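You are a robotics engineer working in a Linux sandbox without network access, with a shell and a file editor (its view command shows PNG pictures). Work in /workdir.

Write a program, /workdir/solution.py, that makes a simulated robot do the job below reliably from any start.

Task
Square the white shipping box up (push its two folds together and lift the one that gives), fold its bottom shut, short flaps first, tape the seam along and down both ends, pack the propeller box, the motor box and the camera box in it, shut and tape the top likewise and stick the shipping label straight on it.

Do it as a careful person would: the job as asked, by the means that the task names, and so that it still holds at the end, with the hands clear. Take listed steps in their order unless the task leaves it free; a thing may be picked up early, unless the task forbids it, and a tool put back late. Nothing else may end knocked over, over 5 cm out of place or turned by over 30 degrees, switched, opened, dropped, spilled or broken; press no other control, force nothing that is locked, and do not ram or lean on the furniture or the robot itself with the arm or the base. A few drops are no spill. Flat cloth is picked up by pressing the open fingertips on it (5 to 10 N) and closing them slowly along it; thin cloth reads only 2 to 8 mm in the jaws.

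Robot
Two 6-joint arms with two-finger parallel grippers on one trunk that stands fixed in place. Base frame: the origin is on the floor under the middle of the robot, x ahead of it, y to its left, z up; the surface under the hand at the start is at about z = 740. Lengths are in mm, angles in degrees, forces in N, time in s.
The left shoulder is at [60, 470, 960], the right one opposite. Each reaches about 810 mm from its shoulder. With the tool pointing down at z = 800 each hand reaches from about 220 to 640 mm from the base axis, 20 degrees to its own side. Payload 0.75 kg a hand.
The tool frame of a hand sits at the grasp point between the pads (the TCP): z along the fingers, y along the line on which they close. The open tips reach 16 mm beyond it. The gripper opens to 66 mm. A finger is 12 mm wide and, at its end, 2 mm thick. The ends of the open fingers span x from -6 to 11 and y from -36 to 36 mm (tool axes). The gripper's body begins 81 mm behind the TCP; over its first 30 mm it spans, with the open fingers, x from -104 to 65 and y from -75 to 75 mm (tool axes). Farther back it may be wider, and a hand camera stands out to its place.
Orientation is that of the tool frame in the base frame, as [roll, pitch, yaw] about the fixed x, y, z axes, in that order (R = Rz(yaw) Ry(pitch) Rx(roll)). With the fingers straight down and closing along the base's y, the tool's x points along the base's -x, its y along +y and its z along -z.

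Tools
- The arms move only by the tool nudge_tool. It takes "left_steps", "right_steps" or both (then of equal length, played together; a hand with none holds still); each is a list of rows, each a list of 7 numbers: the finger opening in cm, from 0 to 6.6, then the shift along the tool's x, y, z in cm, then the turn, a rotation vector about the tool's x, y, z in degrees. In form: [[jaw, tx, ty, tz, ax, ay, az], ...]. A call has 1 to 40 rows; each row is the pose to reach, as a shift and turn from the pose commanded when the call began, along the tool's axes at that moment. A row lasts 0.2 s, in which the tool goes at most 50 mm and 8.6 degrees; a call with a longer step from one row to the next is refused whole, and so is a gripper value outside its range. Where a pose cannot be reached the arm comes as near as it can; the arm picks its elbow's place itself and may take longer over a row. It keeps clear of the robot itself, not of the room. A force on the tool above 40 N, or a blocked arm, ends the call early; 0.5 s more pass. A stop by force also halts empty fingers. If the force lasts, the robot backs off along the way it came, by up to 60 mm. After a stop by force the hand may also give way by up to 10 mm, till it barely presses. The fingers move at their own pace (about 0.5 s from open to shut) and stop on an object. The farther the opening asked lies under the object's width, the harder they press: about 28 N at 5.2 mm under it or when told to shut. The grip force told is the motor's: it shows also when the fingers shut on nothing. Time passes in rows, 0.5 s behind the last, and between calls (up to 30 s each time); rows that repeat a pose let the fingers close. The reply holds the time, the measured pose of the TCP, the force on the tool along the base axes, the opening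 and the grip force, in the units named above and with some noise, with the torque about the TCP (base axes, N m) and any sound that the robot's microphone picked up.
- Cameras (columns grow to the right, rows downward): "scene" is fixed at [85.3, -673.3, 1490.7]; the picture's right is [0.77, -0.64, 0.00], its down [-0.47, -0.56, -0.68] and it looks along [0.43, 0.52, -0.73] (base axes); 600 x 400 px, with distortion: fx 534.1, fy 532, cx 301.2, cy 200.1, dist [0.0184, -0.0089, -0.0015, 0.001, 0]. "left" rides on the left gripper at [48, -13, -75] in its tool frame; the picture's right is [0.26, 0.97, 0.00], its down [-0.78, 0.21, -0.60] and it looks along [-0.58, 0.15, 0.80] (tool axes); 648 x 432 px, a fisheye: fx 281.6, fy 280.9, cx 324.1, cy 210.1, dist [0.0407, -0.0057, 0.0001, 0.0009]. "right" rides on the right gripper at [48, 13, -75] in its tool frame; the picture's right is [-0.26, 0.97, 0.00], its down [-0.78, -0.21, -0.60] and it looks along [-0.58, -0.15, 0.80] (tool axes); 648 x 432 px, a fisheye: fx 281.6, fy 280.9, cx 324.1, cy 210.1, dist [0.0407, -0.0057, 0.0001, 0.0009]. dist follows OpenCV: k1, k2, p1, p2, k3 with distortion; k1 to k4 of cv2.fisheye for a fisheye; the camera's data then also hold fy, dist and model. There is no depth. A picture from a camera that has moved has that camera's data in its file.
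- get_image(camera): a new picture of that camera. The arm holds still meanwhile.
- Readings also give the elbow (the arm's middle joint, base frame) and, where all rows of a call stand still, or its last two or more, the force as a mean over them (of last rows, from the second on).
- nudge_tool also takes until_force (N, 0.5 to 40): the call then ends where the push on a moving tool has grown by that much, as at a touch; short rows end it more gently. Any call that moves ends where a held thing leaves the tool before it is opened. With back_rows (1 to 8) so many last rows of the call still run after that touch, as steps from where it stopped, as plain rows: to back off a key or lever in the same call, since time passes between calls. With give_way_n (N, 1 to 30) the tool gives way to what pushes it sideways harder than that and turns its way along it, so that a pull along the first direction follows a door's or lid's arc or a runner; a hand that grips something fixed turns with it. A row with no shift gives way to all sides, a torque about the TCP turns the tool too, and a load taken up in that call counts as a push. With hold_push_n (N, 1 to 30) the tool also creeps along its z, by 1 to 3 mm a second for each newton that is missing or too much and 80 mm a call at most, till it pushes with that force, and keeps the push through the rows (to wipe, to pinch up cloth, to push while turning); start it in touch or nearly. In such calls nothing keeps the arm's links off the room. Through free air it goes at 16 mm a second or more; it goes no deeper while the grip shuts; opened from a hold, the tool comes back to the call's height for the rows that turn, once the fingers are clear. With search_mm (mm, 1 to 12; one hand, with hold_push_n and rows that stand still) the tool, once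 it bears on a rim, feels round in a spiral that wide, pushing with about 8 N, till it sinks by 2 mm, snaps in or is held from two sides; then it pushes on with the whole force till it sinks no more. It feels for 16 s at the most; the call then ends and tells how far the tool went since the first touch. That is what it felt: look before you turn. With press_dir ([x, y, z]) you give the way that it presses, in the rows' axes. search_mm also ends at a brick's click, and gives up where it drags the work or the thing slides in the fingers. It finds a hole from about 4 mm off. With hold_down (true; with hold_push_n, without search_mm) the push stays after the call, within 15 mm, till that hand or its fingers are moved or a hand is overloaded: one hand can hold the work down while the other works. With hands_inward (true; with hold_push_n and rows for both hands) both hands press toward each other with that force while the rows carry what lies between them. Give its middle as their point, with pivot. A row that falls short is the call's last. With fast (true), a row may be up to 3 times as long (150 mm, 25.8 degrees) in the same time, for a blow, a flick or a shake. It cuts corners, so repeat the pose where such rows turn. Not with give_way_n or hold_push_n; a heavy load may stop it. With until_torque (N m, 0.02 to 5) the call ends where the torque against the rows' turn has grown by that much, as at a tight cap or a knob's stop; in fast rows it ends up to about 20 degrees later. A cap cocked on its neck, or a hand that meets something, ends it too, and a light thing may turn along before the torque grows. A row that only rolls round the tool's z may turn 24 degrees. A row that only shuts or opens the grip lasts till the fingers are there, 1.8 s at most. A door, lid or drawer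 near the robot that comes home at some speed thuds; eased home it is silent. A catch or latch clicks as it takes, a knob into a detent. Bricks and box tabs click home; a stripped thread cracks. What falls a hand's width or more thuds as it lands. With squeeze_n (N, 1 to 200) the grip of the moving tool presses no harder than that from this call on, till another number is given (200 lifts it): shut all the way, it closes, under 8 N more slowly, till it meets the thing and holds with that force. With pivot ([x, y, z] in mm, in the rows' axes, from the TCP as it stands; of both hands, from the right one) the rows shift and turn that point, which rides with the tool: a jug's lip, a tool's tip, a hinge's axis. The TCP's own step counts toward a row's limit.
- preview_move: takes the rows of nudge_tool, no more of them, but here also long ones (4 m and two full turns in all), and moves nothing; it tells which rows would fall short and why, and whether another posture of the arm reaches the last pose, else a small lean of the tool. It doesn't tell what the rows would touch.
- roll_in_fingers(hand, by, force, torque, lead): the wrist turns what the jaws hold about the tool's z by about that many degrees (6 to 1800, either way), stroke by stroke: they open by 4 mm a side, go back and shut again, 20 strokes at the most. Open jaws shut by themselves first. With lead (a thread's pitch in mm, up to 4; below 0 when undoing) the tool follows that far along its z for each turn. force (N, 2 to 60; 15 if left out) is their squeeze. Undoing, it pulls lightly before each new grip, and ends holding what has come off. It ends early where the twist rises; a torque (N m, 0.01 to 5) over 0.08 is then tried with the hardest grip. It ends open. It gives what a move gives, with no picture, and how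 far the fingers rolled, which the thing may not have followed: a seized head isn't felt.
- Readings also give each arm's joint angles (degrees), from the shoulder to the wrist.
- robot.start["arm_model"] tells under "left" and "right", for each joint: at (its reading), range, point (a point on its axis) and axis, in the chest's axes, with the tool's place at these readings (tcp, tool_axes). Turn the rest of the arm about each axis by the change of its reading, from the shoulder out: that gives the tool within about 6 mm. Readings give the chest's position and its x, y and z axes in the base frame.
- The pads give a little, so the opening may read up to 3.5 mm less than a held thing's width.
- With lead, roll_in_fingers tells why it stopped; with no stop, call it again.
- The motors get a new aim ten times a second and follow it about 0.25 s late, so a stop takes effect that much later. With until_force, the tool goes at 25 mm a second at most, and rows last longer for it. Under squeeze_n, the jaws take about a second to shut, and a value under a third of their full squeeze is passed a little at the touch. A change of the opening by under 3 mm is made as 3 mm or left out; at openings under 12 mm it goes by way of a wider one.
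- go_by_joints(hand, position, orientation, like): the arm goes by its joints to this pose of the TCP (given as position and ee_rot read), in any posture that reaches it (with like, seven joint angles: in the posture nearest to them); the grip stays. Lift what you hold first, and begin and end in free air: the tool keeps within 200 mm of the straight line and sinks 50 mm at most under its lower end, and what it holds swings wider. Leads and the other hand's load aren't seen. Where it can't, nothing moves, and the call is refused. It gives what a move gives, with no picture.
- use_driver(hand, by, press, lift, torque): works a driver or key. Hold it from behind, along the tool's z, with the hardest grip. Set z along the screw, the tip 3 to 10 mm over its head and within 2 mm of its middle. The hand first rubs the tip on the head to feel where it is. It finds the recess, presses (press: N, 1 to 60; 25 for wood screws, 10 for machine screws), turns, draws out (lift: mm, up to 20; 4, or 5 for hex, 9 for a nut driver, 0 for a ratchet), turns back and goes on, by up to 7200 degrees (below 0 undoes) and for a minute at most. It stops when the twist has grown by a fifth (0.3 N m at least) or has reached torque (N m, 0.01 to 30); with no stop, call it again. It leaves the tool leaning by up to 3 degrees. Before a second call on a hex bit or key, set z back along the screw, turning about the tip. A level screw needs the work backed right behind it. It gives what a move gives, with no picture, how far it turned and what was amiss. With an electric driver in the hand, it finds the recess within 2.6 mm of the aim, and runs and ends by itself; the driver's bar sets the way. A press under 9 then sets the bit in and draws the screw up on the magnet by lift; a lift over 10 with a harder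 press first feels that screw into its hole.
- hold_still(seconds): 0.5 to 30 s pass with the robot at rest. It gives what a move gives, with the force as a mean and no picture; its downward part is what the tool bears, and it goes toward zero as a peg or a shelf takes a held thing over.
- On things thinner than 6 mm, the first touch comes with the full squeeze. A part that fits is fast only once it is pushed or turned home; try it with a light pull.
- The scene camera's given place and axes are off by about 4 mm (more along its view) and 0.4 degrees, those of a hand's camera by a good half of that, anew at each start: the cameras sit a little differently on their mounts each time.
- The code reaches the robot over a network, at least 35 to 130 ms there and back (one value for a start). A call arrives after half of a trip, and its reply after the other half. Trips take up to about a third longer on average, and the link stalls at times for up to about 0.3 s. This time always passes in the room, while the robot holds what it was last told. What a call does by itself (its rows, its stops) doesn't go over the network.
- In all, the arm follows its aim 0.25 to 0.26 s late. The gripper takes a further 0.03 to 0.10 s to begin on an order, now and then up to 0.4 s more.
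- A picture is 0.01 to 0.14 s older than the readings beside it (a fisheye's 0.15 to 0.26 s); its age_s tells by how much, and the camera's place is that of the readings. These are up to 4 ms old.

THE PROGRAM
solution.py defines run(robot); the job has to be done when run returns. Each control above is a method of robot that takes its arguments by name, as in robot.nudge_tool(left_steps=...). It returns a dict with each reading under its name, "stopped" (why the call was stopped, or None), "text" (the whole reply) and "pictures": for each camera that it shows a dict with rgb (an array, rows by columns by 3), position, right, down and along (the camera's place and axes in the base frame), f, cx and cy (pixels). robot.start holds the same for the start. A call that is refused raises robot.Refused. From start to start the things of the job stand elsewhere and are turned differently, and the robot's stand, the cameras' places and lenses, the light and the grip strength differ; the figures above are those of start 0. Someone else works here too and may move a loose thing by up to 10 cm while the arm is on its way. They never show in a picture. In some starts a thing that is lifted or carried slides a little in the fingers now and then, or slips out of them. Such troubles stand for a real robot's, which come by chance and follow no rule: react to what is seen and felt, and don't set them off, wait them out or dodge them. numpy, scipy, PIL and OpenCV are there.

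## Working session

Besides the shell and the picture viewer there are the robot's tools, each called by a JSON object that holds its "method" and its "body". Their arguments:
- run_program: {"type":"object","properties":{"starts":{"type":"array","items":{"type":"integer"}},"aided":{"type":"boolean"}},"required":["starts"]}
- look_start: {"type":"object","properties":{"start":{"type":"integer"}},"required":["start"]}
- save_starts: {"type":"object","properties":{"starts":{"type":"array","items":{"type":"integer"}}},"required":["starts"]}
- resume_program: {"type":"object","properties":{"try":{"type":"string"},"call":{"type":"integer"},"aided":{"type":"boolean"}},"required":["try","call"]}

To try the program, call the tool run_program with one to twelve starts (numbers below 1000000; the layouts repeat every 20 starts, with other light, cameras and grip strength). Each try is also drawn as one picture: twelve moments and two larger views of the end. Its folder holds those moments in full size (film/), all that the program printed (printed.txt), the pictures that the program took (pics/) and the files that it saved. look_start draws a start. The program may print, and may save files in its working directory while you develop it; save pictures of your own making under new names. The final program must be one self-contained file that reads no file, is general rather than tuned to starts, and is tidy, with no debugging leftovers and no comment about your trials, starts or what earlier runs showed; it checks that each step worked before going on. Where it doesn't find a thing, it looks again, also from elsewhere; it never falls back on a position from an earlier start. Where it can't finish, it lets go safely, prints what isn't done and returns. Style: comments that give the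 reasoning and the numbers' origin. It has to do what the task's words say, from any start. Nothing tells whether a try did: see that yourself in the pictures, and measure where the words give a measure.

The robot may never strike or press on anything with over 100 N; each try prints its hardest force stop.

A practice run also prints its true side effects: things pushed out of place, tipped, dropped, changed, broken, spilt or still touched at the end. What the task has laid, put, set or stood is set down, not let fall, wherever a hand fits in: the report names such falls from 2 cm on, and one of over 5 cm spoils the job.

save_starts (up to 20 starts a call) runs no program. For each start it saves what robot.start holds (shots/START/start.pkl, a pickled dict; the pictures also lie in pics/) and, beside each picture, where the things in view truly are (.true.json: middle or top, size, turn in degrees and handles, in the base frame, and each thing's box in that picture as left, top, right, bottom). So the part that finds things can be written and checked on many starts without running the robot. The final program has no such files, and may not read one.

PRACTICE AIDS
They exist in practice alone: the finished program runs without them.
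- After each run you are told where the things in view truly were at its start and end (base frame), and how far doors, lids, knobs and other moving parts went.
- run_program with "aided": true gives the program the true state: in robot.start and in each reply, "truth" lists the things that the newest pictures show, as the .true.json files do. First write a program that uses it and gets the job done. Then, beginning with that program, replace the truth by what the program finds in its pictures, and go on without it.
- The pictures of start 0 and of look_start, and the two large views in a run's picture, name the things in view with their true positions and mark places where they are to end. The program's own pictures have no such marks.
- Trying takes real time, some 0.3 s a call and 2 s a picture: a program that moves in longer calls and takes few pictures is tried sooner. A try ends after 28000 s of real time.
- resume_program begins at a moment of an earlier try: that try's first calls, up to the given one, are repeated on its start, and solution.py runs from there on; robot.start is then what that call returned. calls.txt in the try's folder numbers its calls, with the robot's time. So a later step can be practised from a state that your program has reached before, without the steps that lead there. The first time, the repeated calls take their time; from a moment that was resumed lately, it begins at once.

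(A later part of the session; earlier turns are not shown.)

{"method": "run_program", "body": {"starts": [220,221,222,223,224,225,226,227,228,229]}}

```text
start 220: the program ran to its end; ended at 1418 s after 787 calls; force stops 0; side effects: none; picture: runs/188_start220/film.png
truly, at the start (base frame, mm): white shipping box middle [444.0, -165.0, 742.0], turned -98.0 degrees; propeller box middle [374.0, 52.0, 755.0], turned -94.0 degrees; white shipping box inside top [400.0, -158.0, 818.0], turned -98.0 degrees; motor box middle [264.0, 161.0, 760.0], turned 46.0 degrees; camera box middle [236.0, -9.0, 757.0], turned -100.0 degrees; shipping label middle [492.0, 113.0, 815.0], turned -78.0 degrees; label feeder middle [518.0, 119.0, 777.0], turned -78.0 degrees; white shipping box front bottom flap middle [357.0, -152.0, 742.0], turned to 0.0 degrees (shut 90.0, open 0.0); white shipping box left bottom flap middle [366.0, -117.0, 748.0], turned to 0.0 degrees (shut 90.0, open 0.0); white shipping box left wall middle [450.0, -130.0, 748.0], turned to 2.0 degrees (shut 90.0, open 0.0); white shipping box back bottom flap middle [334.0, -300.0, 751.0], turned to 0.0 degrees (shut 90.0, open 0.0); white shipping box back wall middle [422.0, -313.0, 751.0], turned to 178.0 degrees (shut 90.0, open 0.0); white shipping box left top flap middle [534.0, -143.0, 748.0], turned to 0.0 degrees (shut 90.0, open 0.0); white shipping box front top flap middle [532.0, -178.0, 742.0], turned to 0.0 degrees (shut 90.0, open 0.0); white shipping box back top flap middle [510.0, -326.0, 751.0], turned to 0.0 degrees (shut 90.0, open 0.0); leaflet middle [680.0, -192.0, 873.0], turned -100.0 degrees
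truly, at the end (base frame, mm): white shipping box middle [337.0, -165.0, 792.0], turned 139.0 degrees; shipping label middle [410.0, -85.0, 845.0], turned -130.0 degrees; nose camera middle [232.0, 480.0, 750.0], turned -90.0 degrees; green clip-in battery middle [330.0, 447.0, 754.0], turned -90.0 degrees; purple flight controller middle [230.0, 550.0, 745.0], turned -90.0 degrees; blue tape gun middle [431.0, -530.0, 769.0], turned 6.0 degrees; top plate middle [333.0, 540.0, 747.0], turned -90.0 degrees; red trainer propeller middle [481.0, 500.0, 750.0], turned 0.0 degrees; white shipping box front top flap middle [362.0, -136.0, 843.0], turned to 90.2 degrees (shut 90.0, open 0.0); speed controller deck middle [275.0, 660.0, 752.0], turned -90.0 degrees; white shipping box left top flap middle [441.0, -155.0, 839.0], turned to 89.9 degrees (shut 90.0, open 0.0)
truly, parts that move: white shipping box front bottom flap turns from 90 (shut) to 0 (open) degrees: 0 at the start, -1.5 to 90.4 on the way, 90 at the end; white shipping box left bottom flap turns from 90 (shut) to 0 (open) degrees: 0 at the start, -0.6 to 153.4 on the way, 89.7 at the end; white shipping box left wall turns from 90 (shut) to 0 (open) degrees: 2 at the start, 2 to 130.2 on the way, 88.3 at the end; white shipping box back bottom flap turns from 90 (shut) to 0 (open) degrees: 0 at the start, -1.5 to 90.4 on the way, 90 at the end; white shipping box back wall turns from 90 (shut) to 0 (open) degrees: 178 at the start, 49.8 to 178 on the way, 91.7 at the end; white shipping box left top flap turns from 90 (shut) to 0 (open) degrees: 0 at the start, -0.3 to 151.7 on the way, 89.9 at the end; white shipping box front top flap turns from 90 (shut) to 0 (open) degrees: 0 at the start, -66.8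 to 90.3 on the way, 90.2 at the end; white shipping box back top flap turns from 90 (shut) to 0 (open) degrees: 0 at the start, -64.6 to 90.3 on the way, 90.2 at the end
The box is packed, taped and labelled.

start 221: the program ran to its end; ended at 1594 s after 959 calls; force stops 0; side effects: none; picture: runs/188_start221/film.png
truly, at the start (base frame, mm): white shipping box middle [346.0, -149.0, 742.0], turned -60.0 degrees; propeller box middle [339.0, 127.0, 755.0], turned -83.0 degrees; white shipping box inside top [307.0, -171.0, 818.0], turned -60.0 degrees; motor box middle [257.0, 23.0, 760.0], turned 11.0 degrees; camera box middle [233.0, 169.0, 757.0], turned -111.0 degrees; shipping label middle [504.0, 105.0, 815.0], turned -96.0 degrees; white shipping box back wall middle [420.0, -280.0, 751.0], turned to 178.0 degrees (shut 90.0, open 0.0); white shipping box back bottom flap middle [343.0, -324.0, 751.0], turned to 0.0 degrees (shut 90.0, open 0.0); white shipping box front bottom flap middle [269.0, -193.0, 742.0], turned to 0.0 degrees (shut 90.0, open 0.0); white shipping box left wall middle [329.0, -119.0, 748.0], turned to 2.0 degrees (shut 90.0, open 0.0); white shipping box left bottom flap middle [255.0, -161.0, 748.0], turned to 0.0 degrees (shut 90.0, open 0.0); white shipping box right wall middle [438.0, -311.0, 744.0], turned to 2.0 degrees (shut 90.0, open 0.0); white shipping box right bottom flap middle [364.0, -352.0, 744.0], turned to -0.0 degrees (shut 90.0, open 0.0); white shipping box back top flap middle [497.0, -236.0, 751.0], turned to 0.0 degrees (shut 90.0, open 0.0); white shipping box front top flap middle [424.0, -106.0, 742.0], turned to 0.0 degrees (shut 90.0, open 0.0); white shipping box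 left top flap middle [403.0, -77.0, 748.0], turned to 0.0 degrees (shut 90.0, open 0.0)
truly, at the end (base frame, mm): white shipping box middle [326.0, -154.0, 793.0], turned 127.0 degrees; shipping label middle [413.0, -88.0, 845.0], turned -143.0 degrees; green clip-in battery middle [330.0, 447.0, 754.0], turned -90.0 degrees; nose camera middle [232.0, 480.0, 750.0], turned -90.0 degrees; blue tape gun middle [386.0, -485.0, 769.0], turned 16.0 degrees; purple flight controller middle [230.0, 550.0, 745.0], turned -90.0 degrees; top plate middle [333.0, 540.0, 747.0], turned -90.0 degrees; red trainer propeller middle [481.0, 500.0, 750.0], turned 0.0 degrees; white shipping box left top flap middle [428.0, -166.0, 839.0], turned to 89.8 degrees (shut 90.0, open 0.0); white shipping box front top flap middle [357.0, -131.0, 843.0], turned to 90.1 degrees (shut 90.0, open 0.0); speed controller deck middle [275.0, 660.0, 752.0], turned -90.0 degrees; white shipping box left wall middle [452.0, -196.0, 793.0], turned to 87.4 degrees (shut 90.0, open 0.0)
truly, parts that move: white shipping box back wall turns from 90 (shut) to 0 (open) degrees: 178 at the start, 48.5 to 178 on the way, 92.6 at the end; white shipping box back bottom flap turns from 90 (shut) to 0 (open) degrees: 0 at the start, -1.3 to 90.5 on the way, 90 at the end; white shipping box front bottom flap turns from 90 (shut) to 0 (open) degrees: 0 at the start, -1.5 to 90.5 on the way, 89.9 at the end; white shipping box left wall turns from 90 (shut) to 0 (open) degrees: 2 at the start, 2 to 131.5 on the way, 87.4 at the end; white shipping box left bottom flap turns from 90 (shut) to 0 (open) degrees: 0 at the start, -1.7 to 154.9 on the way, 89.7 at the end; white shipping box right wall turns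 from 90 (shut) to 0 (open) degrees: 2 at the start, 2 to 131.5 on the way, 87.4 at the end; white shipping box right bottom flap turns from 90 (shut) to 0 (open) degrees: -0 at the start, -0.7 to 155.8 on the way, 89.8 at the end; white shipping box back top flap turns from 90 (shut) to 0 (open) degrees: 0 at the start, -65.9 to 90.3 on the way, 90.1 at the end
While trying to open the flat box: the camera box has left the fingers.
While trying to tape the bottom: the tape gun has left the fingers.
While trying to lay the tape gun ready: the tape gun has left the fingers.
The box is packed, taped and labelled.

start 222: the program ran to its end; ended at 1377 s after 762 calls; force stops 0; side effects: none; picture: runs/188_start222/film.png
truly, at the start (base frame, mm): white shipping box middle [327.0, -126.0, 742.0], turned -94.0 degrees; propeller box middle [381.0, 81.0, 755.0], turned -83.0 degrees; white shipping box inside top [283.0, -123.0, 818.0], turned -94.0 degrees; motor box middle [258.0, 96.0, 760.0], turned -87.0 degrees; camera box middle [317.0, 213.0, 757.0], turned -154.0 degrees; shipping label middle [489.0, 138.0, 815.0], turned -85.0 degrees; white shipping box back wall middle [317.0, -276.0, 751.0], turned to 178.0 degrees (shut 90.0, open 0.0); white shipping box back top flap middle [406.0, -282.0, 751.0], turned to 0.0 degrees (shut 90.0, open 0.0); white shipping box front top flap middle [416.0, -133.0, 742.0], turned to 0.0 degrees (shut 90.0, open 0.0); white shipping box left wall middle [330.0, -91.0, 748.0], turned to 2.0 degrees (shut 90.0, open 0.0); white shipping box left top flap middle [415.0, -97.0, 748.0], turned to 0.0 degrees (shut 90.0, open 0.0); white shipping box back bottom flap middle [228.0, -270.0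, 751.0], turned to 0.0 degrees (shut 90.0, open 0.0); label feeder middle [515.0, 140.0, 777.0], turned -85.0 degrees; white shipping box front bottom flap middle [239.0, -120.0, 742.0], turned to 0.0 degrees (shut 90.0, open 0.0); white shipping box left bottom flap middle [245.0, -85.0, 748.0], turned to 0.0 degrees (shut 90.0, open 0.0); leaflet middle [611.0, -175.0, 873.0], turned -95.0 degrees
truly, at the end (base frame, mm): white shipping box middle [287.0, -176.0, 793.0], turned 130.0 degrees; shipping label middle [371.0, -106.0, 845.0], turned -140.0 degrees; blue tape gun middle [354.0, -557.0, 769.0], turned 16.0 degrees; green clip-in battery middle [330.0, 497.0, 754.0], turned -90.0 degrees; nose camera middle [232.0, 530.0, 750.0], turned -90.0 degrees; white shipping box left top flap middle [390.0, -182.0, 839.0], turned to 90.7 degrees (shut 90.0, open 0.0); top plate middle [333.0, 590.0, 747.0], turned -90.0 degrees; white shipping box front top flap middle [317.0, -151.0, 843.0], turned to 90.2 degrees (shut 90.0, open 0.0); white shipping box left wall middle [416.0, -210.0, 792.0], turned to 87.4 degrees (shut 90.0, open 0.0); red trainer propeller middle [481.0, 550.0, 750.0], turned 0.0 degrees
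truly, parts that move: white shipping box back wall turns from 90 (shut) to 0 (open) degrees: 178 at the start, 48.1 to 178 on the way, 92.6 at the end; white shipping box back top flap turns from 90 (shut) to 0 (open) degrees: 0 at the start, -64.1 to 90.3 on the way, 90.2 at the end; white shipping box front top flap turns from 90 (shut) to 0 (open) degrees: 0 at the start, -69.1 to 90.3 on the way, 90.2 at the end; white shipping box left wall turns from 90 (shut) to 0 (open) degrees: 2 at the start, 2 to 131.9 on the way, 87.4 at the end; white shipping box left top flap turns from 90 (shut) to 0 (open) degrees: 0 at the start, -0.3 to 154.3 on the way, 90.7 at the end; white shipping box back bottom flap turns from 90 (shut) to 0 (open) degrees: 0 at the start, -1 to 90.4 on the way, 90 at the end; white shipping box front bottom flap turns from 90 (shut) to 0 (open) degrees: 0 at the start, 0 to 90.4 on the way, 89.9 at the end; white shipping box left bottom flap turns from 90 (shut) to 0 (open) degrees: 0 at the start, -0.9 to 153 on the way, 89.7 at the end
The box is packed, taped and labelled.

start 223: the program ran to its end; ended at 1520 s after 842 calls; force stops 0; side effects: none; picture: runs/188_start223/film.png
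truly, at the start (base frame, mm): white shipping box middle [305.0, -140.0, 742.0], turned -87.0 degrees; propeller box middle [365.0, 80.0, 755.0], turned -74.0 degrees; white shipping box inside top [261.0, -143.0, 818.0], turned -87.0 degrees; motor box middle [236.0, 113.0, 760.0], turned 98.0 degrees; camera box middle [264.0, 274.0, 757.0], turned 118.0 degrees; shipping label middle [487.0, 36.0, 815.0], turned -115.0 degrees; white shipping box left wall middle [303.0, -105.0, 748.0], turned to 2.0 degrees (shut 90.0, open 0.0); white shipping box left bottom flap middle [218.0, -111.0, 748.0], turned to 0.0 degrees (shut 90.0, open 0.0); white shipping box front bottom flap middle [216.0, -146.0, 742.0], turned to 0.0 degrees (shut 90.0, open 0.0); white shipping box left top flap middle [388.0, -100.0, 748.0], turned to 0.0 degrees (shut 90.0, open 0.0); white shipping box front top flap middle [394.0, -135.0, 742.0], turned to 0.0 degrees (shut 90.0, open 0.0); label feeder middle [511.0, 25.0, 777.0], turned -115.0 degrees; white shipping box back wall middle [314.0, -290.0, 751.0], turned to 178.0 degrees (shut 90.0, open 0.0); white shipping box back bottom flap middle [225.0, -295.0, 751.0], turned to 0.0 degrees (shut 90.0, open 0.0); white shipping box back top flap middle [403.0, -285.0, 751.0], turned to 0.0 degrees (shut 90.0, open 0.0); white shipping box right wall middle [316.0, -325.0, 744.0], turned to 2.0 degrees (shut 90.0, open 0.0)
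truly, at the end (base frame, mm): white shipping box middle [306.0, -173.0, 793.0], turned 132.0 degrees; shipping label middle [383.0, -96.0, 845.0], turned -138.0 degrees; green clip-in battery middle [330.0, 497.0, 754.0], turned -90.0 degrees; nose camera middle [232.0, 530.0, 750.0], turned -90.0 degrees; blue tape gun middle [438.0, -499.0, 769.0], turned 2.0 degrees; top plate middle [333.0, 590.0, 747.0], turned -90.0 degrees; white shipping box front top flap middle [335.0, -147.0, 843.0], turned to 90.2 degrees (shut 90.0, open 0.0); white shipping box left top flap middle [409.0, -174.0, 838.0], turned to 91.1 degrees (shut 90.0, open 0.0); red trainer propeller middle [481.0, 550.0, 750.0], turned 0.0 degrees; white shipping box left wall middle [436.0, -201.0, 792.0], turned to 87.5 degrees (shut 90.0, open 0.0)
truly, parts that move: white shipping box left wall turns from 90 (shut) to 0 (open) degrees: 2 at the start, 2 to 131.7 on the way, 87.5 at the end; white shipping box left bottom flap turns from 90 (shut) to 0 (open) degrees: 0 at the start, -0.7 to 154 on the way, 89.7 at the end; white shipping box front bottom flap turns from 90 (shut) to 0 (open) degrees: 0 at the start, 0 to 90.3 on the way, 90 at the end; white shipping box left top flap turns from 90 (shut) to 0 (open) degrees: 0 at the start, -1.3 to 154.3 on the way, 91.1 at the end; white shipping box front top flap turns from 90 (shut) to 0 (open) degrees: 0 at the start, -65.2 to 90.4 on the way, 90.2 at the end; white shipping box back wall turns from 90 (shut) to 0 (open) degrees: 178 at the start, 48.3 to 178 on the way, 92.5 at the end; white shipping box back bottom flap turns from 90 (shut) to 0 (open) degrees: 0 at the start, -1.1 to 90.3 on the way, 90 at the end; white shipping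 box back top flap turns from 90 (shut) to 0 (open) degrees: 0 at the start, -65.6 to 90.4 on the way, 90.2 at the end
While trying to open the flat box: the propeller box seems to have been moved.
While trying to stick the label on: the label seems to have been moved.
The box is packed, taped and labelled.

start 224: the program ran to its end; ended at 1424 s after 817 calls; force stops 0; side effects: none; picture: runs/188_start224/film.png
truly, at the start (base frame, mm): white shipping box middle [436.0, -221.0, 742.0], turned -79.0 degrees; propeller box middle [444.0, -9.0, 755.0], turned -91.0 degrees; white shipping box inside top [392.0, -229.0, 818.0], turned -79.0 degrees; motor box middle [323.0, -36.0, 760.0], turned -28.0 degrees; camera box middle [382.0, 144.0, 757.0], turned -2.0 degrees; shipping label middle [527.0, 33.0, 815.0], turned -80.0 degrees; white shipping box left bottom flap middle [346.0, -202.0, 748.0], turned to 0.0 degrees (shut 90.0, open 0.0); white shipping box front bottom flap middle [349.0, -237.0, 742.0], turned to 0.0 degrees (shut 90.0, open 0.0); white shipping box left wall middle [429.0, -186.0, 748.0], turned to 2.0 degrees (shut 90.0, open 0.0); label feeder middle [553.0, 38.0, 777.0], turned -80.0 degrees; white shipping box back bottom flap middle [376.0, -385.0, 751.0], turned to 0.0 degrees (shut 90.0, open 0.0); white shipping box back wall middle [464.0, -368.0, 751.0], turned to 178.0 degrees (shut 90.0, open 0.0); white shipping box left top flap middle [513.0, -171.0, 748.0], turned to 0.0 degrees (shut 90.0, open 0.0); white shipping box front top flap middle [523.0, -204.0, 742.0], turned to 0.0 degrees (shut 90.0, open 0.0); white shipping box back top flap middle [551.0, -352.0, 751.0], turned to 0.0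 degrees (shut 90.0, open 0.0); green clip-in battery middle [430.0, 447.0, 754.0], turned -90.0 degrees
truly, at the end (base frame, mm): white shipping box middle [318.0, -183.0, 793.0], turned 137.0 degrees; shipping label middle [395.0, -102.0, 845.0], turned -130.0 degrees; nose camera middle [332.0, 480.0, 750.0], turned -90.0 degrees; green clip-in battery middle [430.0, 447.0, 754.0], turned -90.0 degrees; purple flight controller middle [330.0, 550.0, 745.0], turned -90.0 degrees; white shipping box front top flap middle [344.0, -155.0, 843.0], turned to 90.1 degrees (shut 90.0, open 0.0); top plate middle [433.0, 540.0, 747.0], turned -90.0 degrees; white shipping box left top flap middle [422.0, -176.0, 839.0], turned to 89.8 degrees (shut 90.0, open 0.0); white shipping box left wall middle [451.0, -201.0, 793.0], turned to 88.1 degrees (shut 90.0, open 0.0); speed controller deck middle [375.0, 660.0, 752.0], turned -90.0 degrees
truly, parts that move: white shipping box left bottom flap turns from 90 (shut) to 0 (open) degrees: 0 at the start, -0.7 to 154.7 on the way, 89.7 at the end; white shipping box front bottom flap turns from 90 (shut) to 0 (open) degrees: 0 at the start, -1.5 to 90.5 on the way, 90 at the end; white shipping box left wall turns from 90 (shut) to 0 (open) degrees: 2 at the start, 2 to 130 on the way, 88.1 at the end; white shipping box back bottom flap turns from 90 (shut) to 0 (open) degrees: 0 at the start, -1.6 to 90.5 on the way, 90 at the end; white shipping box back wall turns from 90 (shut) to 0 (open) degrees: 178 at the start, 50 to 178 on the way, 91.9 at the end; white shipping box left top flap turns from 90 (shut) to 0 (open) degrees: 0 at the start, -0.8 to 144.4 on the way, 89.8 at the end; white shipping box front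 top flap turns from 90 (shut) to 0 (open) degrees: 0 at the start, -66.2 to 90.3 on the way, 90.1 at the end; white shipping box back top flap turns from 90 (shut) to 0 (open) degrees: 0 at the start, -64 to 90.3 on the way, 90.1 at the end
The box is packed, taped and labelled.

start 225: the program ran to its end; ended at 1218 s after 697 calls; force stops 0; side effects: none; picture: runs/188_start225/film.png
truly, at the start (base frame, mm): white shipping box middle [354.0, -49.0, 742.0], turned -104.0 degrees; propeller box middle [299.0, 381.0, 755.0], turned 26.0 degrees; white shipping box inside top [311.0, -38.0, 818.0], turned -104.0 degrees; motor box middle [392.0, 268.0, 760.0], turned -111.0 degrees; camera box middle [293.0, 171.0, 757.0], turned -177.0 degrees; shipping label middle [509.0, 235.0, 815.0], turned -55.0 degrees; white shipping box left wall middle [363.0, -15.0, 748.0], turned to 2.0 degrees (shut 90.0, open 0.0); white shipping box left bottom flap middle [280.0, 6.0, 748.0], turned to 0.0 degrees (shut 90.0, open 0.0); label feeder middle [530.0, 250.0, 777.0], turned -55.0 degrees; white shipping box left top flap middle [445.0, -36.0, 748.0], turned to 0.0 degrees (shut 90.0, open 0.0); white shipping box front bottom flap middle [268.0, -27.0, 742.0], turned to 0.0 degrees (shut 90.0, open 0.0); white shipping box front top flap middle [440.0, -71.0, 742.0], turned to 0.0 degrees (shut 90.0, open 0.0); white shipping box back wall middle [317.0, -194.0, 751.0], turned to 178.0 degrees (shut 90.0, open 0.0); white shipping box back bottom flap middle [231.0, -172.0, 751.0], turned to 0.0 degrees (shut 90.0, open 0.0); white shipping box back top flap middle [403.0, -216.0, 751.0], turned to 0.0 degrees (shut 90.0, open 0.0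); leaflet middle [640.0, -97.0, 873.0], turned -77.0 degrees
truly, at the end (base frame, mm): white shipping box middle [333.0, -164.0, 793.0], turned 137.0 degrees; shipping label middle [406.0, -84.0, 845.0], turned -133.0 degrees; blue tape gun middle [390.0, -423.0, 769.0], turned -8.0 degrees; green clip-in battery middle [330.0, 597.0, 754.0], turned -90.0 degrees; nose camera middle [232.0, 630.0, 750.0], turned -90.0 degrees; white shipping box front top flap middle [359.0, -136.0, 843.0], turned to 90.2 degrees (shut 90.0, open 0.0); white shipping box left top flap middle [436.0, -157.0, 839.0], turned to 89.9 degrees (shut 90.0, open 0.0); label feeder middle [531.0, 250.0, 777.0], turned -55.0 degrees
truly, parts that move: white shipping box left wall turns from 90 (shut) to 0 (open) degrees: 2 at the start, 2 to 130.7 on the way, 88 at the end; white shipping box left bottom flap turns from 90 (shut) to 0 (open) degrees: 0 at the start, -0.4 to 152.5 on the way, 89.7 at the end; white shipping box left top flap turns from 90 (shut) to 0 (open) degrees: 0 at the start, -0.4 to 150.5 on the way, 89.9 at the end; white shipping box front bottom flap turns from 90 (shut) to 0 (open) degrees: 0 at the start, -1.4 to 90.5 on the way, 90 at the end; white shipping box front top flap turns from 90 (shut) to 0 (open) degrees: 0 at the start, -70.2 to 90.3 on the way, 90.2 at the end; white shipping box back wall turns from 90 (shut) to 0 (open) degrees: 178 at the start, 49.3 to 178 on the way, 92 at the end; white shipping box back bottom flap turns from 90 (shut) to 0 (open) degrees: 0 at the start, -1.9 to 90.5 on the way, 90 at the end; white shipping box back top flap turns from 90 (shut) to 0 (open) degrees: 0 at the start, -61.2 to 90.3 on the way, 90.2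 at the end
The box is packed, taped and labelled.

start 226: the program ran to its end; ended at 1404 s after 828 calls; force stops 0; side effects: none; picture: runs/188_start226/film.png
truly, at the start (base frame, mm): white shipping box middle [333.0, -180.0, 742.0], turned -90.0 degrees; propeller box middle [343.0, 55.0, 755.0], turned -88.0 degrees; white shipping box inside top [288.0, -180.0, 818.0], turned -90.0 degrees; motor box middle [505.0, -34.0, 760.0], turned -49.0 degrees; camera box middle [242.0, 68.0, 757.0], turned -156.0 degrees; shipping label middle [465.0, 85.0, 815.0], turned -90.0 degrees; label feeder middle [491.0, 85.0, 777.0], turned -90.0 degrees; white shipping box back top flap middle [422.0, -330.0, 751.0], turned to 0.0 degrees (shut 90.0, open 0.0); white shipping box front top flap middle [422.0, -180.0, 742.0], turned to 0.0 degrees (shut 90.0, open 0.0); white shipping box left top flap middle [418.0, -145.0, 748.0], turned to 0.0 degrees (shut 90.0, open 0.0); white shipping box back wall middle [333.0, -330.0, 751.0], turned to 178.0 degrees (shut 90.0, open 0.0); white shipping box left wall middle [333.0, -145.0, 748.0], turned to 2.0 degrees (shut 90.0, open 0.0); white shipping box back bottom flap middle [244.0, -330.0, 751.0], turned to 0.0 degrees (shut 90.0, open 0.0); white shipping box front bottom flap middle [244.0, -180.0, 742.0], turned to 0.0 degrees (shut 90.0, open 0.0); white shipping box left bottom flap middle [248.0, -145.0, 748.0], turned to 0.0 degrees (shut 90.0, open 0.0); leaflet middle [724.0, -245.0, 873.0], turned -90.0 degrees
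truly, at the end (base frame, mm): white shipping box middle [337.0, -162.0, 793.0], turned 138.0 degrees; shipping label middle [410.0, -82.0, 845.0], turned -132.0 degrees; green clip-in battery middle [330.0, 447.0, 754.0], turned -90.0 degrees; nose camera middle [231.0, 480.0, 750.0], turned -90.0 degrees; blue tape gun middle [367.0, -563.0, 769.0], turned 10.0 degrees; purple flight controller middle [230.0, 550.0, 745.0], turned -90.0 degrees; top plate middle [333.0, 540.0, 747.0], turned -90.0 degrees; red trainer propeller middle [481.0, 500.0, 750.0], turned 0.0 degrees; white shipping box front top flap middle [363.0, -133.0, 843.0], turned to 90.2 degrees (shut 90.0, open 0.0); speed controller deck middle [275.0, 660.0, 752.0], turned -90.0 degrees; white shipping box left top flap middle [440.0, -153.0, 838.0], turned to 91.4 degrees (shut 90.0, open 0.0)
truly, parts that move: white shipping box back top flap turns from 90 (shut) to 0 (open) degrees: 0 at the start, -65.2 to 90.3 on the way, 90.2 at the end; white shipping box front top flap turns from 90 (shut) to 0 (open) degrees: 0 at the start, -69.3 to 90.4 on the way, 90.2 at the end; white shipping box left top flap turns from 90 (shut) to 0 (open) degrees: 0 at the start, 0 to 155.1 on the way, 91.4 at the end; white shipping box back wall turns from 90 (shut) to 0 (open) degrees: 178 at the start, 48.6 to 178 on the way, 92.5 at the end; white shipping box left wall turns from 90 (shut) to 0 (open) degrees: 2 at the start, 2 to 131.4 on the way, 87.5 at the end; white shipping box back bottom flap turns from 90 (shut) to 0 (open) degrees: 0 at the start, -2.6 to 90.3 on the way, 90 at the end; white shipping box front bottom flap turns from 90 (shut) to 0 (open) degrees: 0 at the start, -1.5 to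 90.3 on the way, 90 at the end; white shipping box left bottom flap turns from 90 (shut) to 0 (open) degrees: 0 at the start, -1.1 to 153.9 on the way, 89.7 at the end
The box is packed, taped and labelled.

start 227: the program ran to its end; ended at 1358 s after 788 calls; force stops 0; side effects: propeller box was let fall 2 cm into its place; picture: runs/188_start227/film.png
truly, at the start (base frame, mm): white shipping box middle [454.0, -161.0, 742.0], turned -95.0 degrees; propeller box middle [427.0, 211.0, 755.0], turned 77.0 degrees; white shipping box inside top [410.0, -158.0, 818.0], turned -95.0 degrees; motor box middle [344.0, 76.0, 760.0], turned 71.0 degrees; camera box middle [475.0, 31.0, 757.0], turned 91.0 degrees; shipping label middle [573.0, 65.0, 815.0], turned -77.0 degrees; white shipping box back bottom flap middle [354.0, -304.0, 751.0], turned to 0.0 degrees (shut 90.0, open 0.0); white shipping box back wall middle [442.0, -311.0, 751.0], turned to 178.0 degrees (shut 90.0, open 0.0); white shipping box front bottom flap middle [366.0, -154.0, 742.0], turned to 0.0 degrees (shut 90.0, open 0.0); white shipping box left bottom flap middle [373.0, -120.0, 748.0], turned to 0.0 degrees (shut 90.0, open 0.0); white shipping box left wall middle [457.0, -126.0, 748.0], turned to 2.0 degrees (shut 90.0, open 0.0); white shipping box back top flap middle [531.0, -318.0, 751.0], turned to 0.0 degrees (shut 90.0, open 0.0); white shipping box front top flap middle [543.0, -168.0, 742.0], turned to 0.0 degrees (shut 90.0, open 0.0); white shipping box left top flap middle [542.0, -133.0, 748.0], turned to 0.0 degrees (shut 90.0, open 0.0); label feeder middle [599.0, 71.0, 777.0], turned -77.0 degrees; blue tape gun middle [554.0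, -580.0, 769.0], turned -4.0 degrees
truly, at the end (base frame, mm): white shipping box middle [338.0, -163.0, 793.0], turned 138.0 degrees; shipping label middle [410.0, -80.0, 845.0], turned -131.0 degrees; nose camera middle [331.0, 480.0, 750.0], turned -90.0 degrees; green clip-in battery middle [430.0, 447.0, 754.0], turned -90.0 degrees; purple flight controller middle [330.0, 550.0, 745.0], turned -90.0 degrees; top plate middle [433.0, 540.0, 747.0], turned -90.0 degrees; white shipping box front top flap middle [363.0, -134.0, 843.0], turned to 90.2 degrees (shut 90.0, open 0.0); white shipping box left top flap middle [441.0, -153.0, 839.0], turned to 89.9 degrees (shut 90.0, open 0.0); speed controller deck middle [375.0, 660.0, 752.0], turned -90.0 degrees
truly, parts that move: white shipping box back bottom flap turns from 90 (shut) to 0 (open) degrees: 0 at the start, -1.5 to 90.3 on the way, 90 at the end; white shipping box back wall turns from 90 (shut) to 0 (open) degrees: 178 at the start, 49.2 to 178 on the way, 92.3 at the end; white shipping box front bottom flap turns from 90 (shut) to 0 (open) degrees: 0 at the start, -1.5 to 90.5 on the way, 90 at the end; white shipping box left bottom flap turns from 90 (shut) to 0 (open) degrees: 0 at the start, -0.9 to 155 on the way, 89.7 at the end; white shipping box left wall turns from 90 (shut) to 0 (open) degrees: 2 at the start, 2 to 130.8 on the way, 87.7 at the end; white shipping box back top flap turns from 90 (shut) to 0 (open) degrees: 0 at the start, -64.6 to 90.3 on the way, 90.2 at the end; white shipping box front top flap turns from 90 (shut) to 0 (open) degrees: 0 at the start, -68.9 to 90.3 on the way, 90.2 at the end; white shipping box left top flap turns from 90 (shut) to 0 (open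) degrees: 0 at the start, -0.3 to 151.1 on the way, 89.9 at the end
The box is packed, taped and labelled.

start 228: the program ran to its end; ended at 1390 s after 813 calls; force stops 0; side effects: none; picture: runs/188_start228/film.png
truly, at the start (base frame, mm): propeller box middle [348.0, 80.0, 755.0], turned 86.0 degrees; white shipping box inside top [457.0, -102.0, 818.0], turned -122.0 degrees; motor box middle [265.0, -60.0, 760.0], turned -88.0 degrees; camera box middle [428.0, 229.0, 757.0], turned 127.0 degrees; shipping label middle [558.0, 184.0, 815.0], turned -55.0 degrees; white shipping box back bottom flap middle [340.0, -205.0, 751.0], turned to 0.0 degrees (shut 90.0, open 0.0); white shipping box right bottom flap middle [324.0, -237.0, 744.0], turned to -0.0 degrees (shut 90.0, open 0.0); white shipping box front bottom flap middle [420.0, -79.0, 742.0], turned to 0.0 degrees (shut 90.0, open 0.0); white shipping box left bottom flap middle [442.0, -51.0, 748.0], turned to 0.0 degrees (shut 90.0, open 0.0); white shipping box back wall middle [415.0, -253.0, 751.0], turned to 178.0 degrees (shut 90.0, open 0.0); white shipping box right wall middle [396.0, -283.0, 744.0], turned to 2.0 degrees (shut 90.0, open 0.0); white shipping box left wall middle [514.0, -97.0, 748.0], turned to 2.0 degrees (shut 90.0, open 0.0); white shipping box back top flap middle [490.0, -300.0, 751.0], turned to 0.0 degrees (shut 90.0, open 0.0); white shipping box right top flap middle [468.0, -328.0, 744.0], turned to -0.0 degrees (shut 90.0, open 0.0); label feeder middle [580.0, 199.0, 777.0], turned -55.0 degrees; white shipping box front top flap middle [570.0, -174.0, 742.0], turned to 0.0 degrees (shut 90.0, open 0.0)
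truly, at the end (base frame, mm): white shipping box middle [339.0, -164.0, 792.0], turned 138.0 degrees; shipping label middle [411.0, -81.0, 845.0], turned -131.0 degrees; blue tape gun middle [420.0, -507.0, 769.0], turned 22.0 degrees; nose camera middle [282.0, 580.0, 750.0], turned -90.0 degrees; green clip-in battery middle [380.0, 547.0, 754.0], turned -90.0 degrees; purple flight controller middle [280.0, 650.0, 745.0], turned -90.0 degrees; white shipping box front top flap middle [365.0, -135.0, 843.0], turned to 90.2 degrees (shut 90.0, open 0.0); white shipping box left top flap middle [442.0, -155.0, 838.0], turned to 91.3 degrees (shut 90.0, open 0.0); top plate middle [383.0, 640.0, 747.0], turned -90.0 degrees
truly, parts that move: white shipping box back bottom flap turns from 90 (shut) to 0 (open) degrees: 0 at the start, -1.2 to 90.5 on the way, 90 at the end; white shipping box right bottom flap turns from 90 (shut) to 0 (open) degrees: -0 at the start, -0.5 to 154.8 on the way, 89.8 at the end; white shipping box front bottom flap turns from 90 (shut) to 0 (open) degrees: 0 at the start, 0 to 90.5 on the way, 90 at the end; white shipping box left bottom flap turns from 90 (shut) to 0 (open) degrees: 0 at the start, -0.6 to 152.5 on the way, 89.7 at the end; white shipping box back wall turns from 90 (shut) to 0 (open) degrees: 178 at the start, 48.6 to 178 on the way, 92.6 at the end; white shipping box right wall turns from 90 (shut) to 0 (open) degrees: 2 at the start, 2 to 131.4 on the way, 87.4 at the end; white shipping box left wall turns from 90 (shut) to 0 (open) degrees: 2 at the start, 2 to 131.4 on the way, 87.4 at the end; white shipping box back top flap turns from 90 (shut) to 0 (open) degrees: 0 at the start, -63.3 to 90.4 on the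 way, 90.2 at the end
While trying to pack the camera box: the camera box seems to have been moved.
While trying to tape the top: the tape gun has left the fingers.
The box is packed, taped and labelled.

start 229: the program ran to its end; ended at 1260 s after 753 calls; force stops 0; side effects: none; picture: runs/188_start229/film.png
truly, at the start (base frame, mm): white shipping box middle [366.0, -142.0, 742.0], turned -84.0 degrees; propeller box middle [367.0, 82.0, 755.0], turned 20.0 degrees; white shipping box inside top [321.0, -147.0, 818.0], turned -84.0 degrees; motor box middle [561.0, 10.0, 760.0], turned -155.0 degrees; camera box middle [345.0, 231.0, 757.0], turned 178.0 degrees; shipping label middle [559.0, 162.0, 815.0], turned -102.0 degrees; white shipping box left wall middle [362.0, -107.0, 748.0], turned to 2.0 degrees (shut 90.0, open 0.0); white shipping box back wall middle [382.0, -291.0, 751.0], turned to 178.0 degrees (shut 90.0, open 0.0); white shipping box front top flap middle [454.0, -133.0, 742.0], turned to 0.0 degrees (shut 90.0, open 0.0); white shipping box left top flap middle [446.0, -98.0, 748.0], turned to 0.0 degrees (shut 90.0, open 0.0); white shipping box front bottom flap middle [277.0, -152.0, 742.0], turned to 0.0 degrees (shut 90.0, open 0.0); white shipping box left bottom flap middle [278.0, -116.0, 748.0], turned to 0.0 degrees (shut 90.0, open 0.0); white shipping box back top flap middle [470.0, -282.0, 751.0], turned to 0.0 degrees (shut 90.0, open 0.0); white shipping box back bottom flap middle [293.0, -301.0, 751.0], turned to 0.0 degrees (shut 90.0, open 0.0); label feeder middle [584.0, 156.0, 777.0], turned -102.0 degrees; blue tape gun middle [430.0, -511.0, 769.0], turned 12.0 degrees
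truly, at the end (base frame, mm): white shipping box middle [333.0, -164.0, 793.0], turned 137.0 degrees; shipping label middle [409.0, -86.0, 845.0], turned -132.0 degrees; nose camera middle [282.0, 530.0, 750.0], turned -90.0 degrees; blue tape gun middle [430.0, -508.0, 769.0], turned 12.0 degrees; green clip-in battery middle [380.0, 497.0, 754.0], turned -90.0 degrees; purple flight controller middle [280.0, 600.0, 745.0], turned -90.0 degrees; top plate middle [383.0, 590.0, 747.0], turned -90.0 degrees; white shipping box front top flap middle [358.0, -136.0, 843.0], turned to 90.1 degrees (shut 90.0, open 0.0); white shipping box left top flap middle [437.0, -157.0, 839.0], turned to 89.9 degrees (shut 90.0, open 0.0)
truly, parts that move: white shipping box left wall turns from 90 (shut) to 0 (open) degrees: 2 at the start, 2 to 130.3 on the way, 88.5 at the end; white shipping box back wall turns from 90 (shut) to 0 (open) degrees: 178 at the start, 49.7 to 178 on the way, 91.5 at the end; white shipping box front top flap turns from 90 (shut) to 0 (open) degrees: 0 at the start, -65.8 to 90.3 on the way, 90.1 at the end; white shipping box left top flap turns from 90 (shut) to 0 (open) degrees: 0 at the start, 0 to 151.9 on the way, 89.9 at the end; white shipping box front bottom flap turns from 90 (shut) to 0 (open) degrees: 0 at the start, -1.5 to 90.4 on the way, 89.9 at the end; white shipping box left bottom flap turns from 90 (shut) to 0 (open) degrees: 0 at the start, -0.2 to 152.4 on the way, 89.7 at the end; white shipping box back top flap turns from 90 (shut) to 0 (open) degrees: 0 at the start, -62.6 to 90.3 on the way, 90.2 at the end; white shipping box back bottom flap turns from 90 (shut) to 0 (open) degrees: 0 at the start, -1.5 to 90.3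 on the way, 90 at the end
The box is packed, taped and labelled.
```

```bash
cd /workdir; cat tools/verify.py; cat tools/inside.py; rm -f v/m.png v/n.png v/o.png v/p.png; python3 tools/verify.py 188 220,221,222,223,224 v/m.png; python3 tools/verify.py 188 225,226,227,228,229 v/n.png; python3 tools/inside.py 188 220,221,222,223,224,225,226,227,228,229 v/o.png; ls runs/188_start220/film
```

```text
import sys, glob, json, os, re
import numpy as np, cv2
from PIL import Image, ImageDraw
run, starts, out = sys.argv[1], sys.argv[2].split(','), sys.argv[3]
rows=[]
for s in starts:
    d=f'runs/{run}_start{s}/pics'
    fs=sorted(glob.glob(d+'/*.png'), key=lambda f:int(os.path.basename(f).split('_')[0]))
    names=[os.path.basename(f)[:-4].split('_')[1] for f in fs]
    trip=[i for i in range(len(fs)-8) if names[i:i+9]==['scene','left','right']*3]
    def hsv(f): return cv2.cvtColor(cv2.imread(f),cv2.COLOR_BGR2HSV)
    # keep the last of each run of triples
    keep=[i for i in trip if i+3 not in trip]
    pick=[]
    def crop(f,r=110):
        im=Image.open(f).convert('RGB'); c=(324,175); im=im.crop((c[0]-r,c[1]-r,c[0]+r,c[1]+r))
        ImageDraw.Draw(im).text((2,2),s+' '+os.path.basename(f)[:-4],fill=(255,255,0)); return im
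    b,t=keep[-2:] if len(keep)>1 else (keep[0],keep[0])
    best=None
    for i in range(b+9,t):
        if names[i]!='left': continue
        h=hsv(fs[i])[60:300,180:470].astype(int); ok=(h[...,1]>110)&(h[...,2]>35)
        n=min((ok&((h[...,0]<6)|(h[...,0]>172))).sum(),(ok&(abs(h[...,0]-26)<6)).sum(),(ok&(abs(h[...,0]-110)<8)).sum())
        if n>150: best=i
    def packed():
        c=[i for i in range(b+9,t) if names[i:i+4]==['left','scene','left','right']]
        sc=[]
        for i in c:
            h=hsv(fs[i]).astype(int)[40:330,150:500]; ok=(h[...,1]>110)&(h[...,2]>30)
            sc.append(min((ok&((h[...,0]<6)|(h[...,0]>172))).sum(),(ok&(abs(h[...,0]-26)<6)).sum(),(ok&(abs(h[...,0]-110)<8)).sum()))
        return c[int(np.argmax(sc))]
    rows.append([crop(fs[b+7]),crop(fs[b+8]),crop(fs[packed()],140).resize((220,220)),crop(fs[t+7]),crop(fs[t+8]),crop(fs[-2]),crop(fs[-1])])
    print(s,len(keep),[os.path.basename(fs[k]) for k in keep])
W=Image.new('RGB',(220*7,220*len(rows)))
for y,r in enumerate(rows):
    for x,i in enumerate(r): W.paste(i,(220*x,220*y))
W.save(out)
import sys, glob, json, os
import numpy as np, cv2
from PIL import Image, ImageDraw
run, starts, out = sys.argv[1], sys.argv[2].split(','), sys.argv[3]
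ims=[]
for s in starts:
    d=f'runs/{run}_start{s}/pics'
    fs=sorted(glob.glob(d+'/*.png'), key=lambda f:int(os.path.basename(f).split('_')[0]))
    names=[os.path.basename(f)[:-4].split('_')[1] for f in fs]
    trip=[i for i in range(len(fs)-8) if names[i:i+9]==['scene','left','right']*3]
    b,t=[i for i in trip if i+3 not in trip][-2:]
    best=(-1,None)
    for i in range(b+9,t):
        if names[i]=='scene': continue
        j=json.load(open(fs[i][:-3]+'json'))
        p=np.array(j['position'])
        if abs(p[1]+80)>260 or p[2]<900: continue
        h=cv2.cvtColor(cv2.imread(fs[i]),cv2.COLOR_BGR2HSV).astype(int); ok=(h[...,1]>130)&(h[...,2]>25)
        n=min((ok&((h[...,0]<6)|(h[...,0]>172))).sum(),(ok&(abs(h[...,0]-26)<6)).sum(),(ok&(abs(h[...,0]-110)<8)).sum())
        if i>(b+t)/2 and n>best[0]: best=(n,i)
    im=Image.open(fs[best[1]]).convert('RGB').resize((432,288)); ImageDraw.Draw(im).text((2,2),s+' '+os.path.basename(fs[best[1]]),fill=(255,255,0)); ims.append(im)
W=Image.new('RGB',(432*4,288*((len(ims)+3)//4)))
for k,i in enumerate(ims): W.paste(i,(432*(k%4),288*(k//4)))
W.save(out)
220 2 ['412_scene.png', '729_scene.png']
221 2 ['545_scene.png', '866_scene.png']
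222 2 ['379_scene.png', '694_scene.png']
223 2 ['421_scene.png', '774_scene.png']
224 2 ['388_scene.png', '733_scene.png']
225 2 ['356_scene.png', '643_scene.png']
226 2 ['404_scene.png', '757_scene.png']
227 2 ['387_scene.png', '728_scene.png']
228 2 ['364_scene.png', '754_scene.png']
229 2 ['379_scene.png', '699_scene.png']
00_0s.png
01_108s.png
02_264s.png
03_454s.png
04_582s.png
05_749s.png
06_892s.png
07_991s.png
08_1056s.png
09_1138s.png
10_1268s.png
11_1418s.png
```

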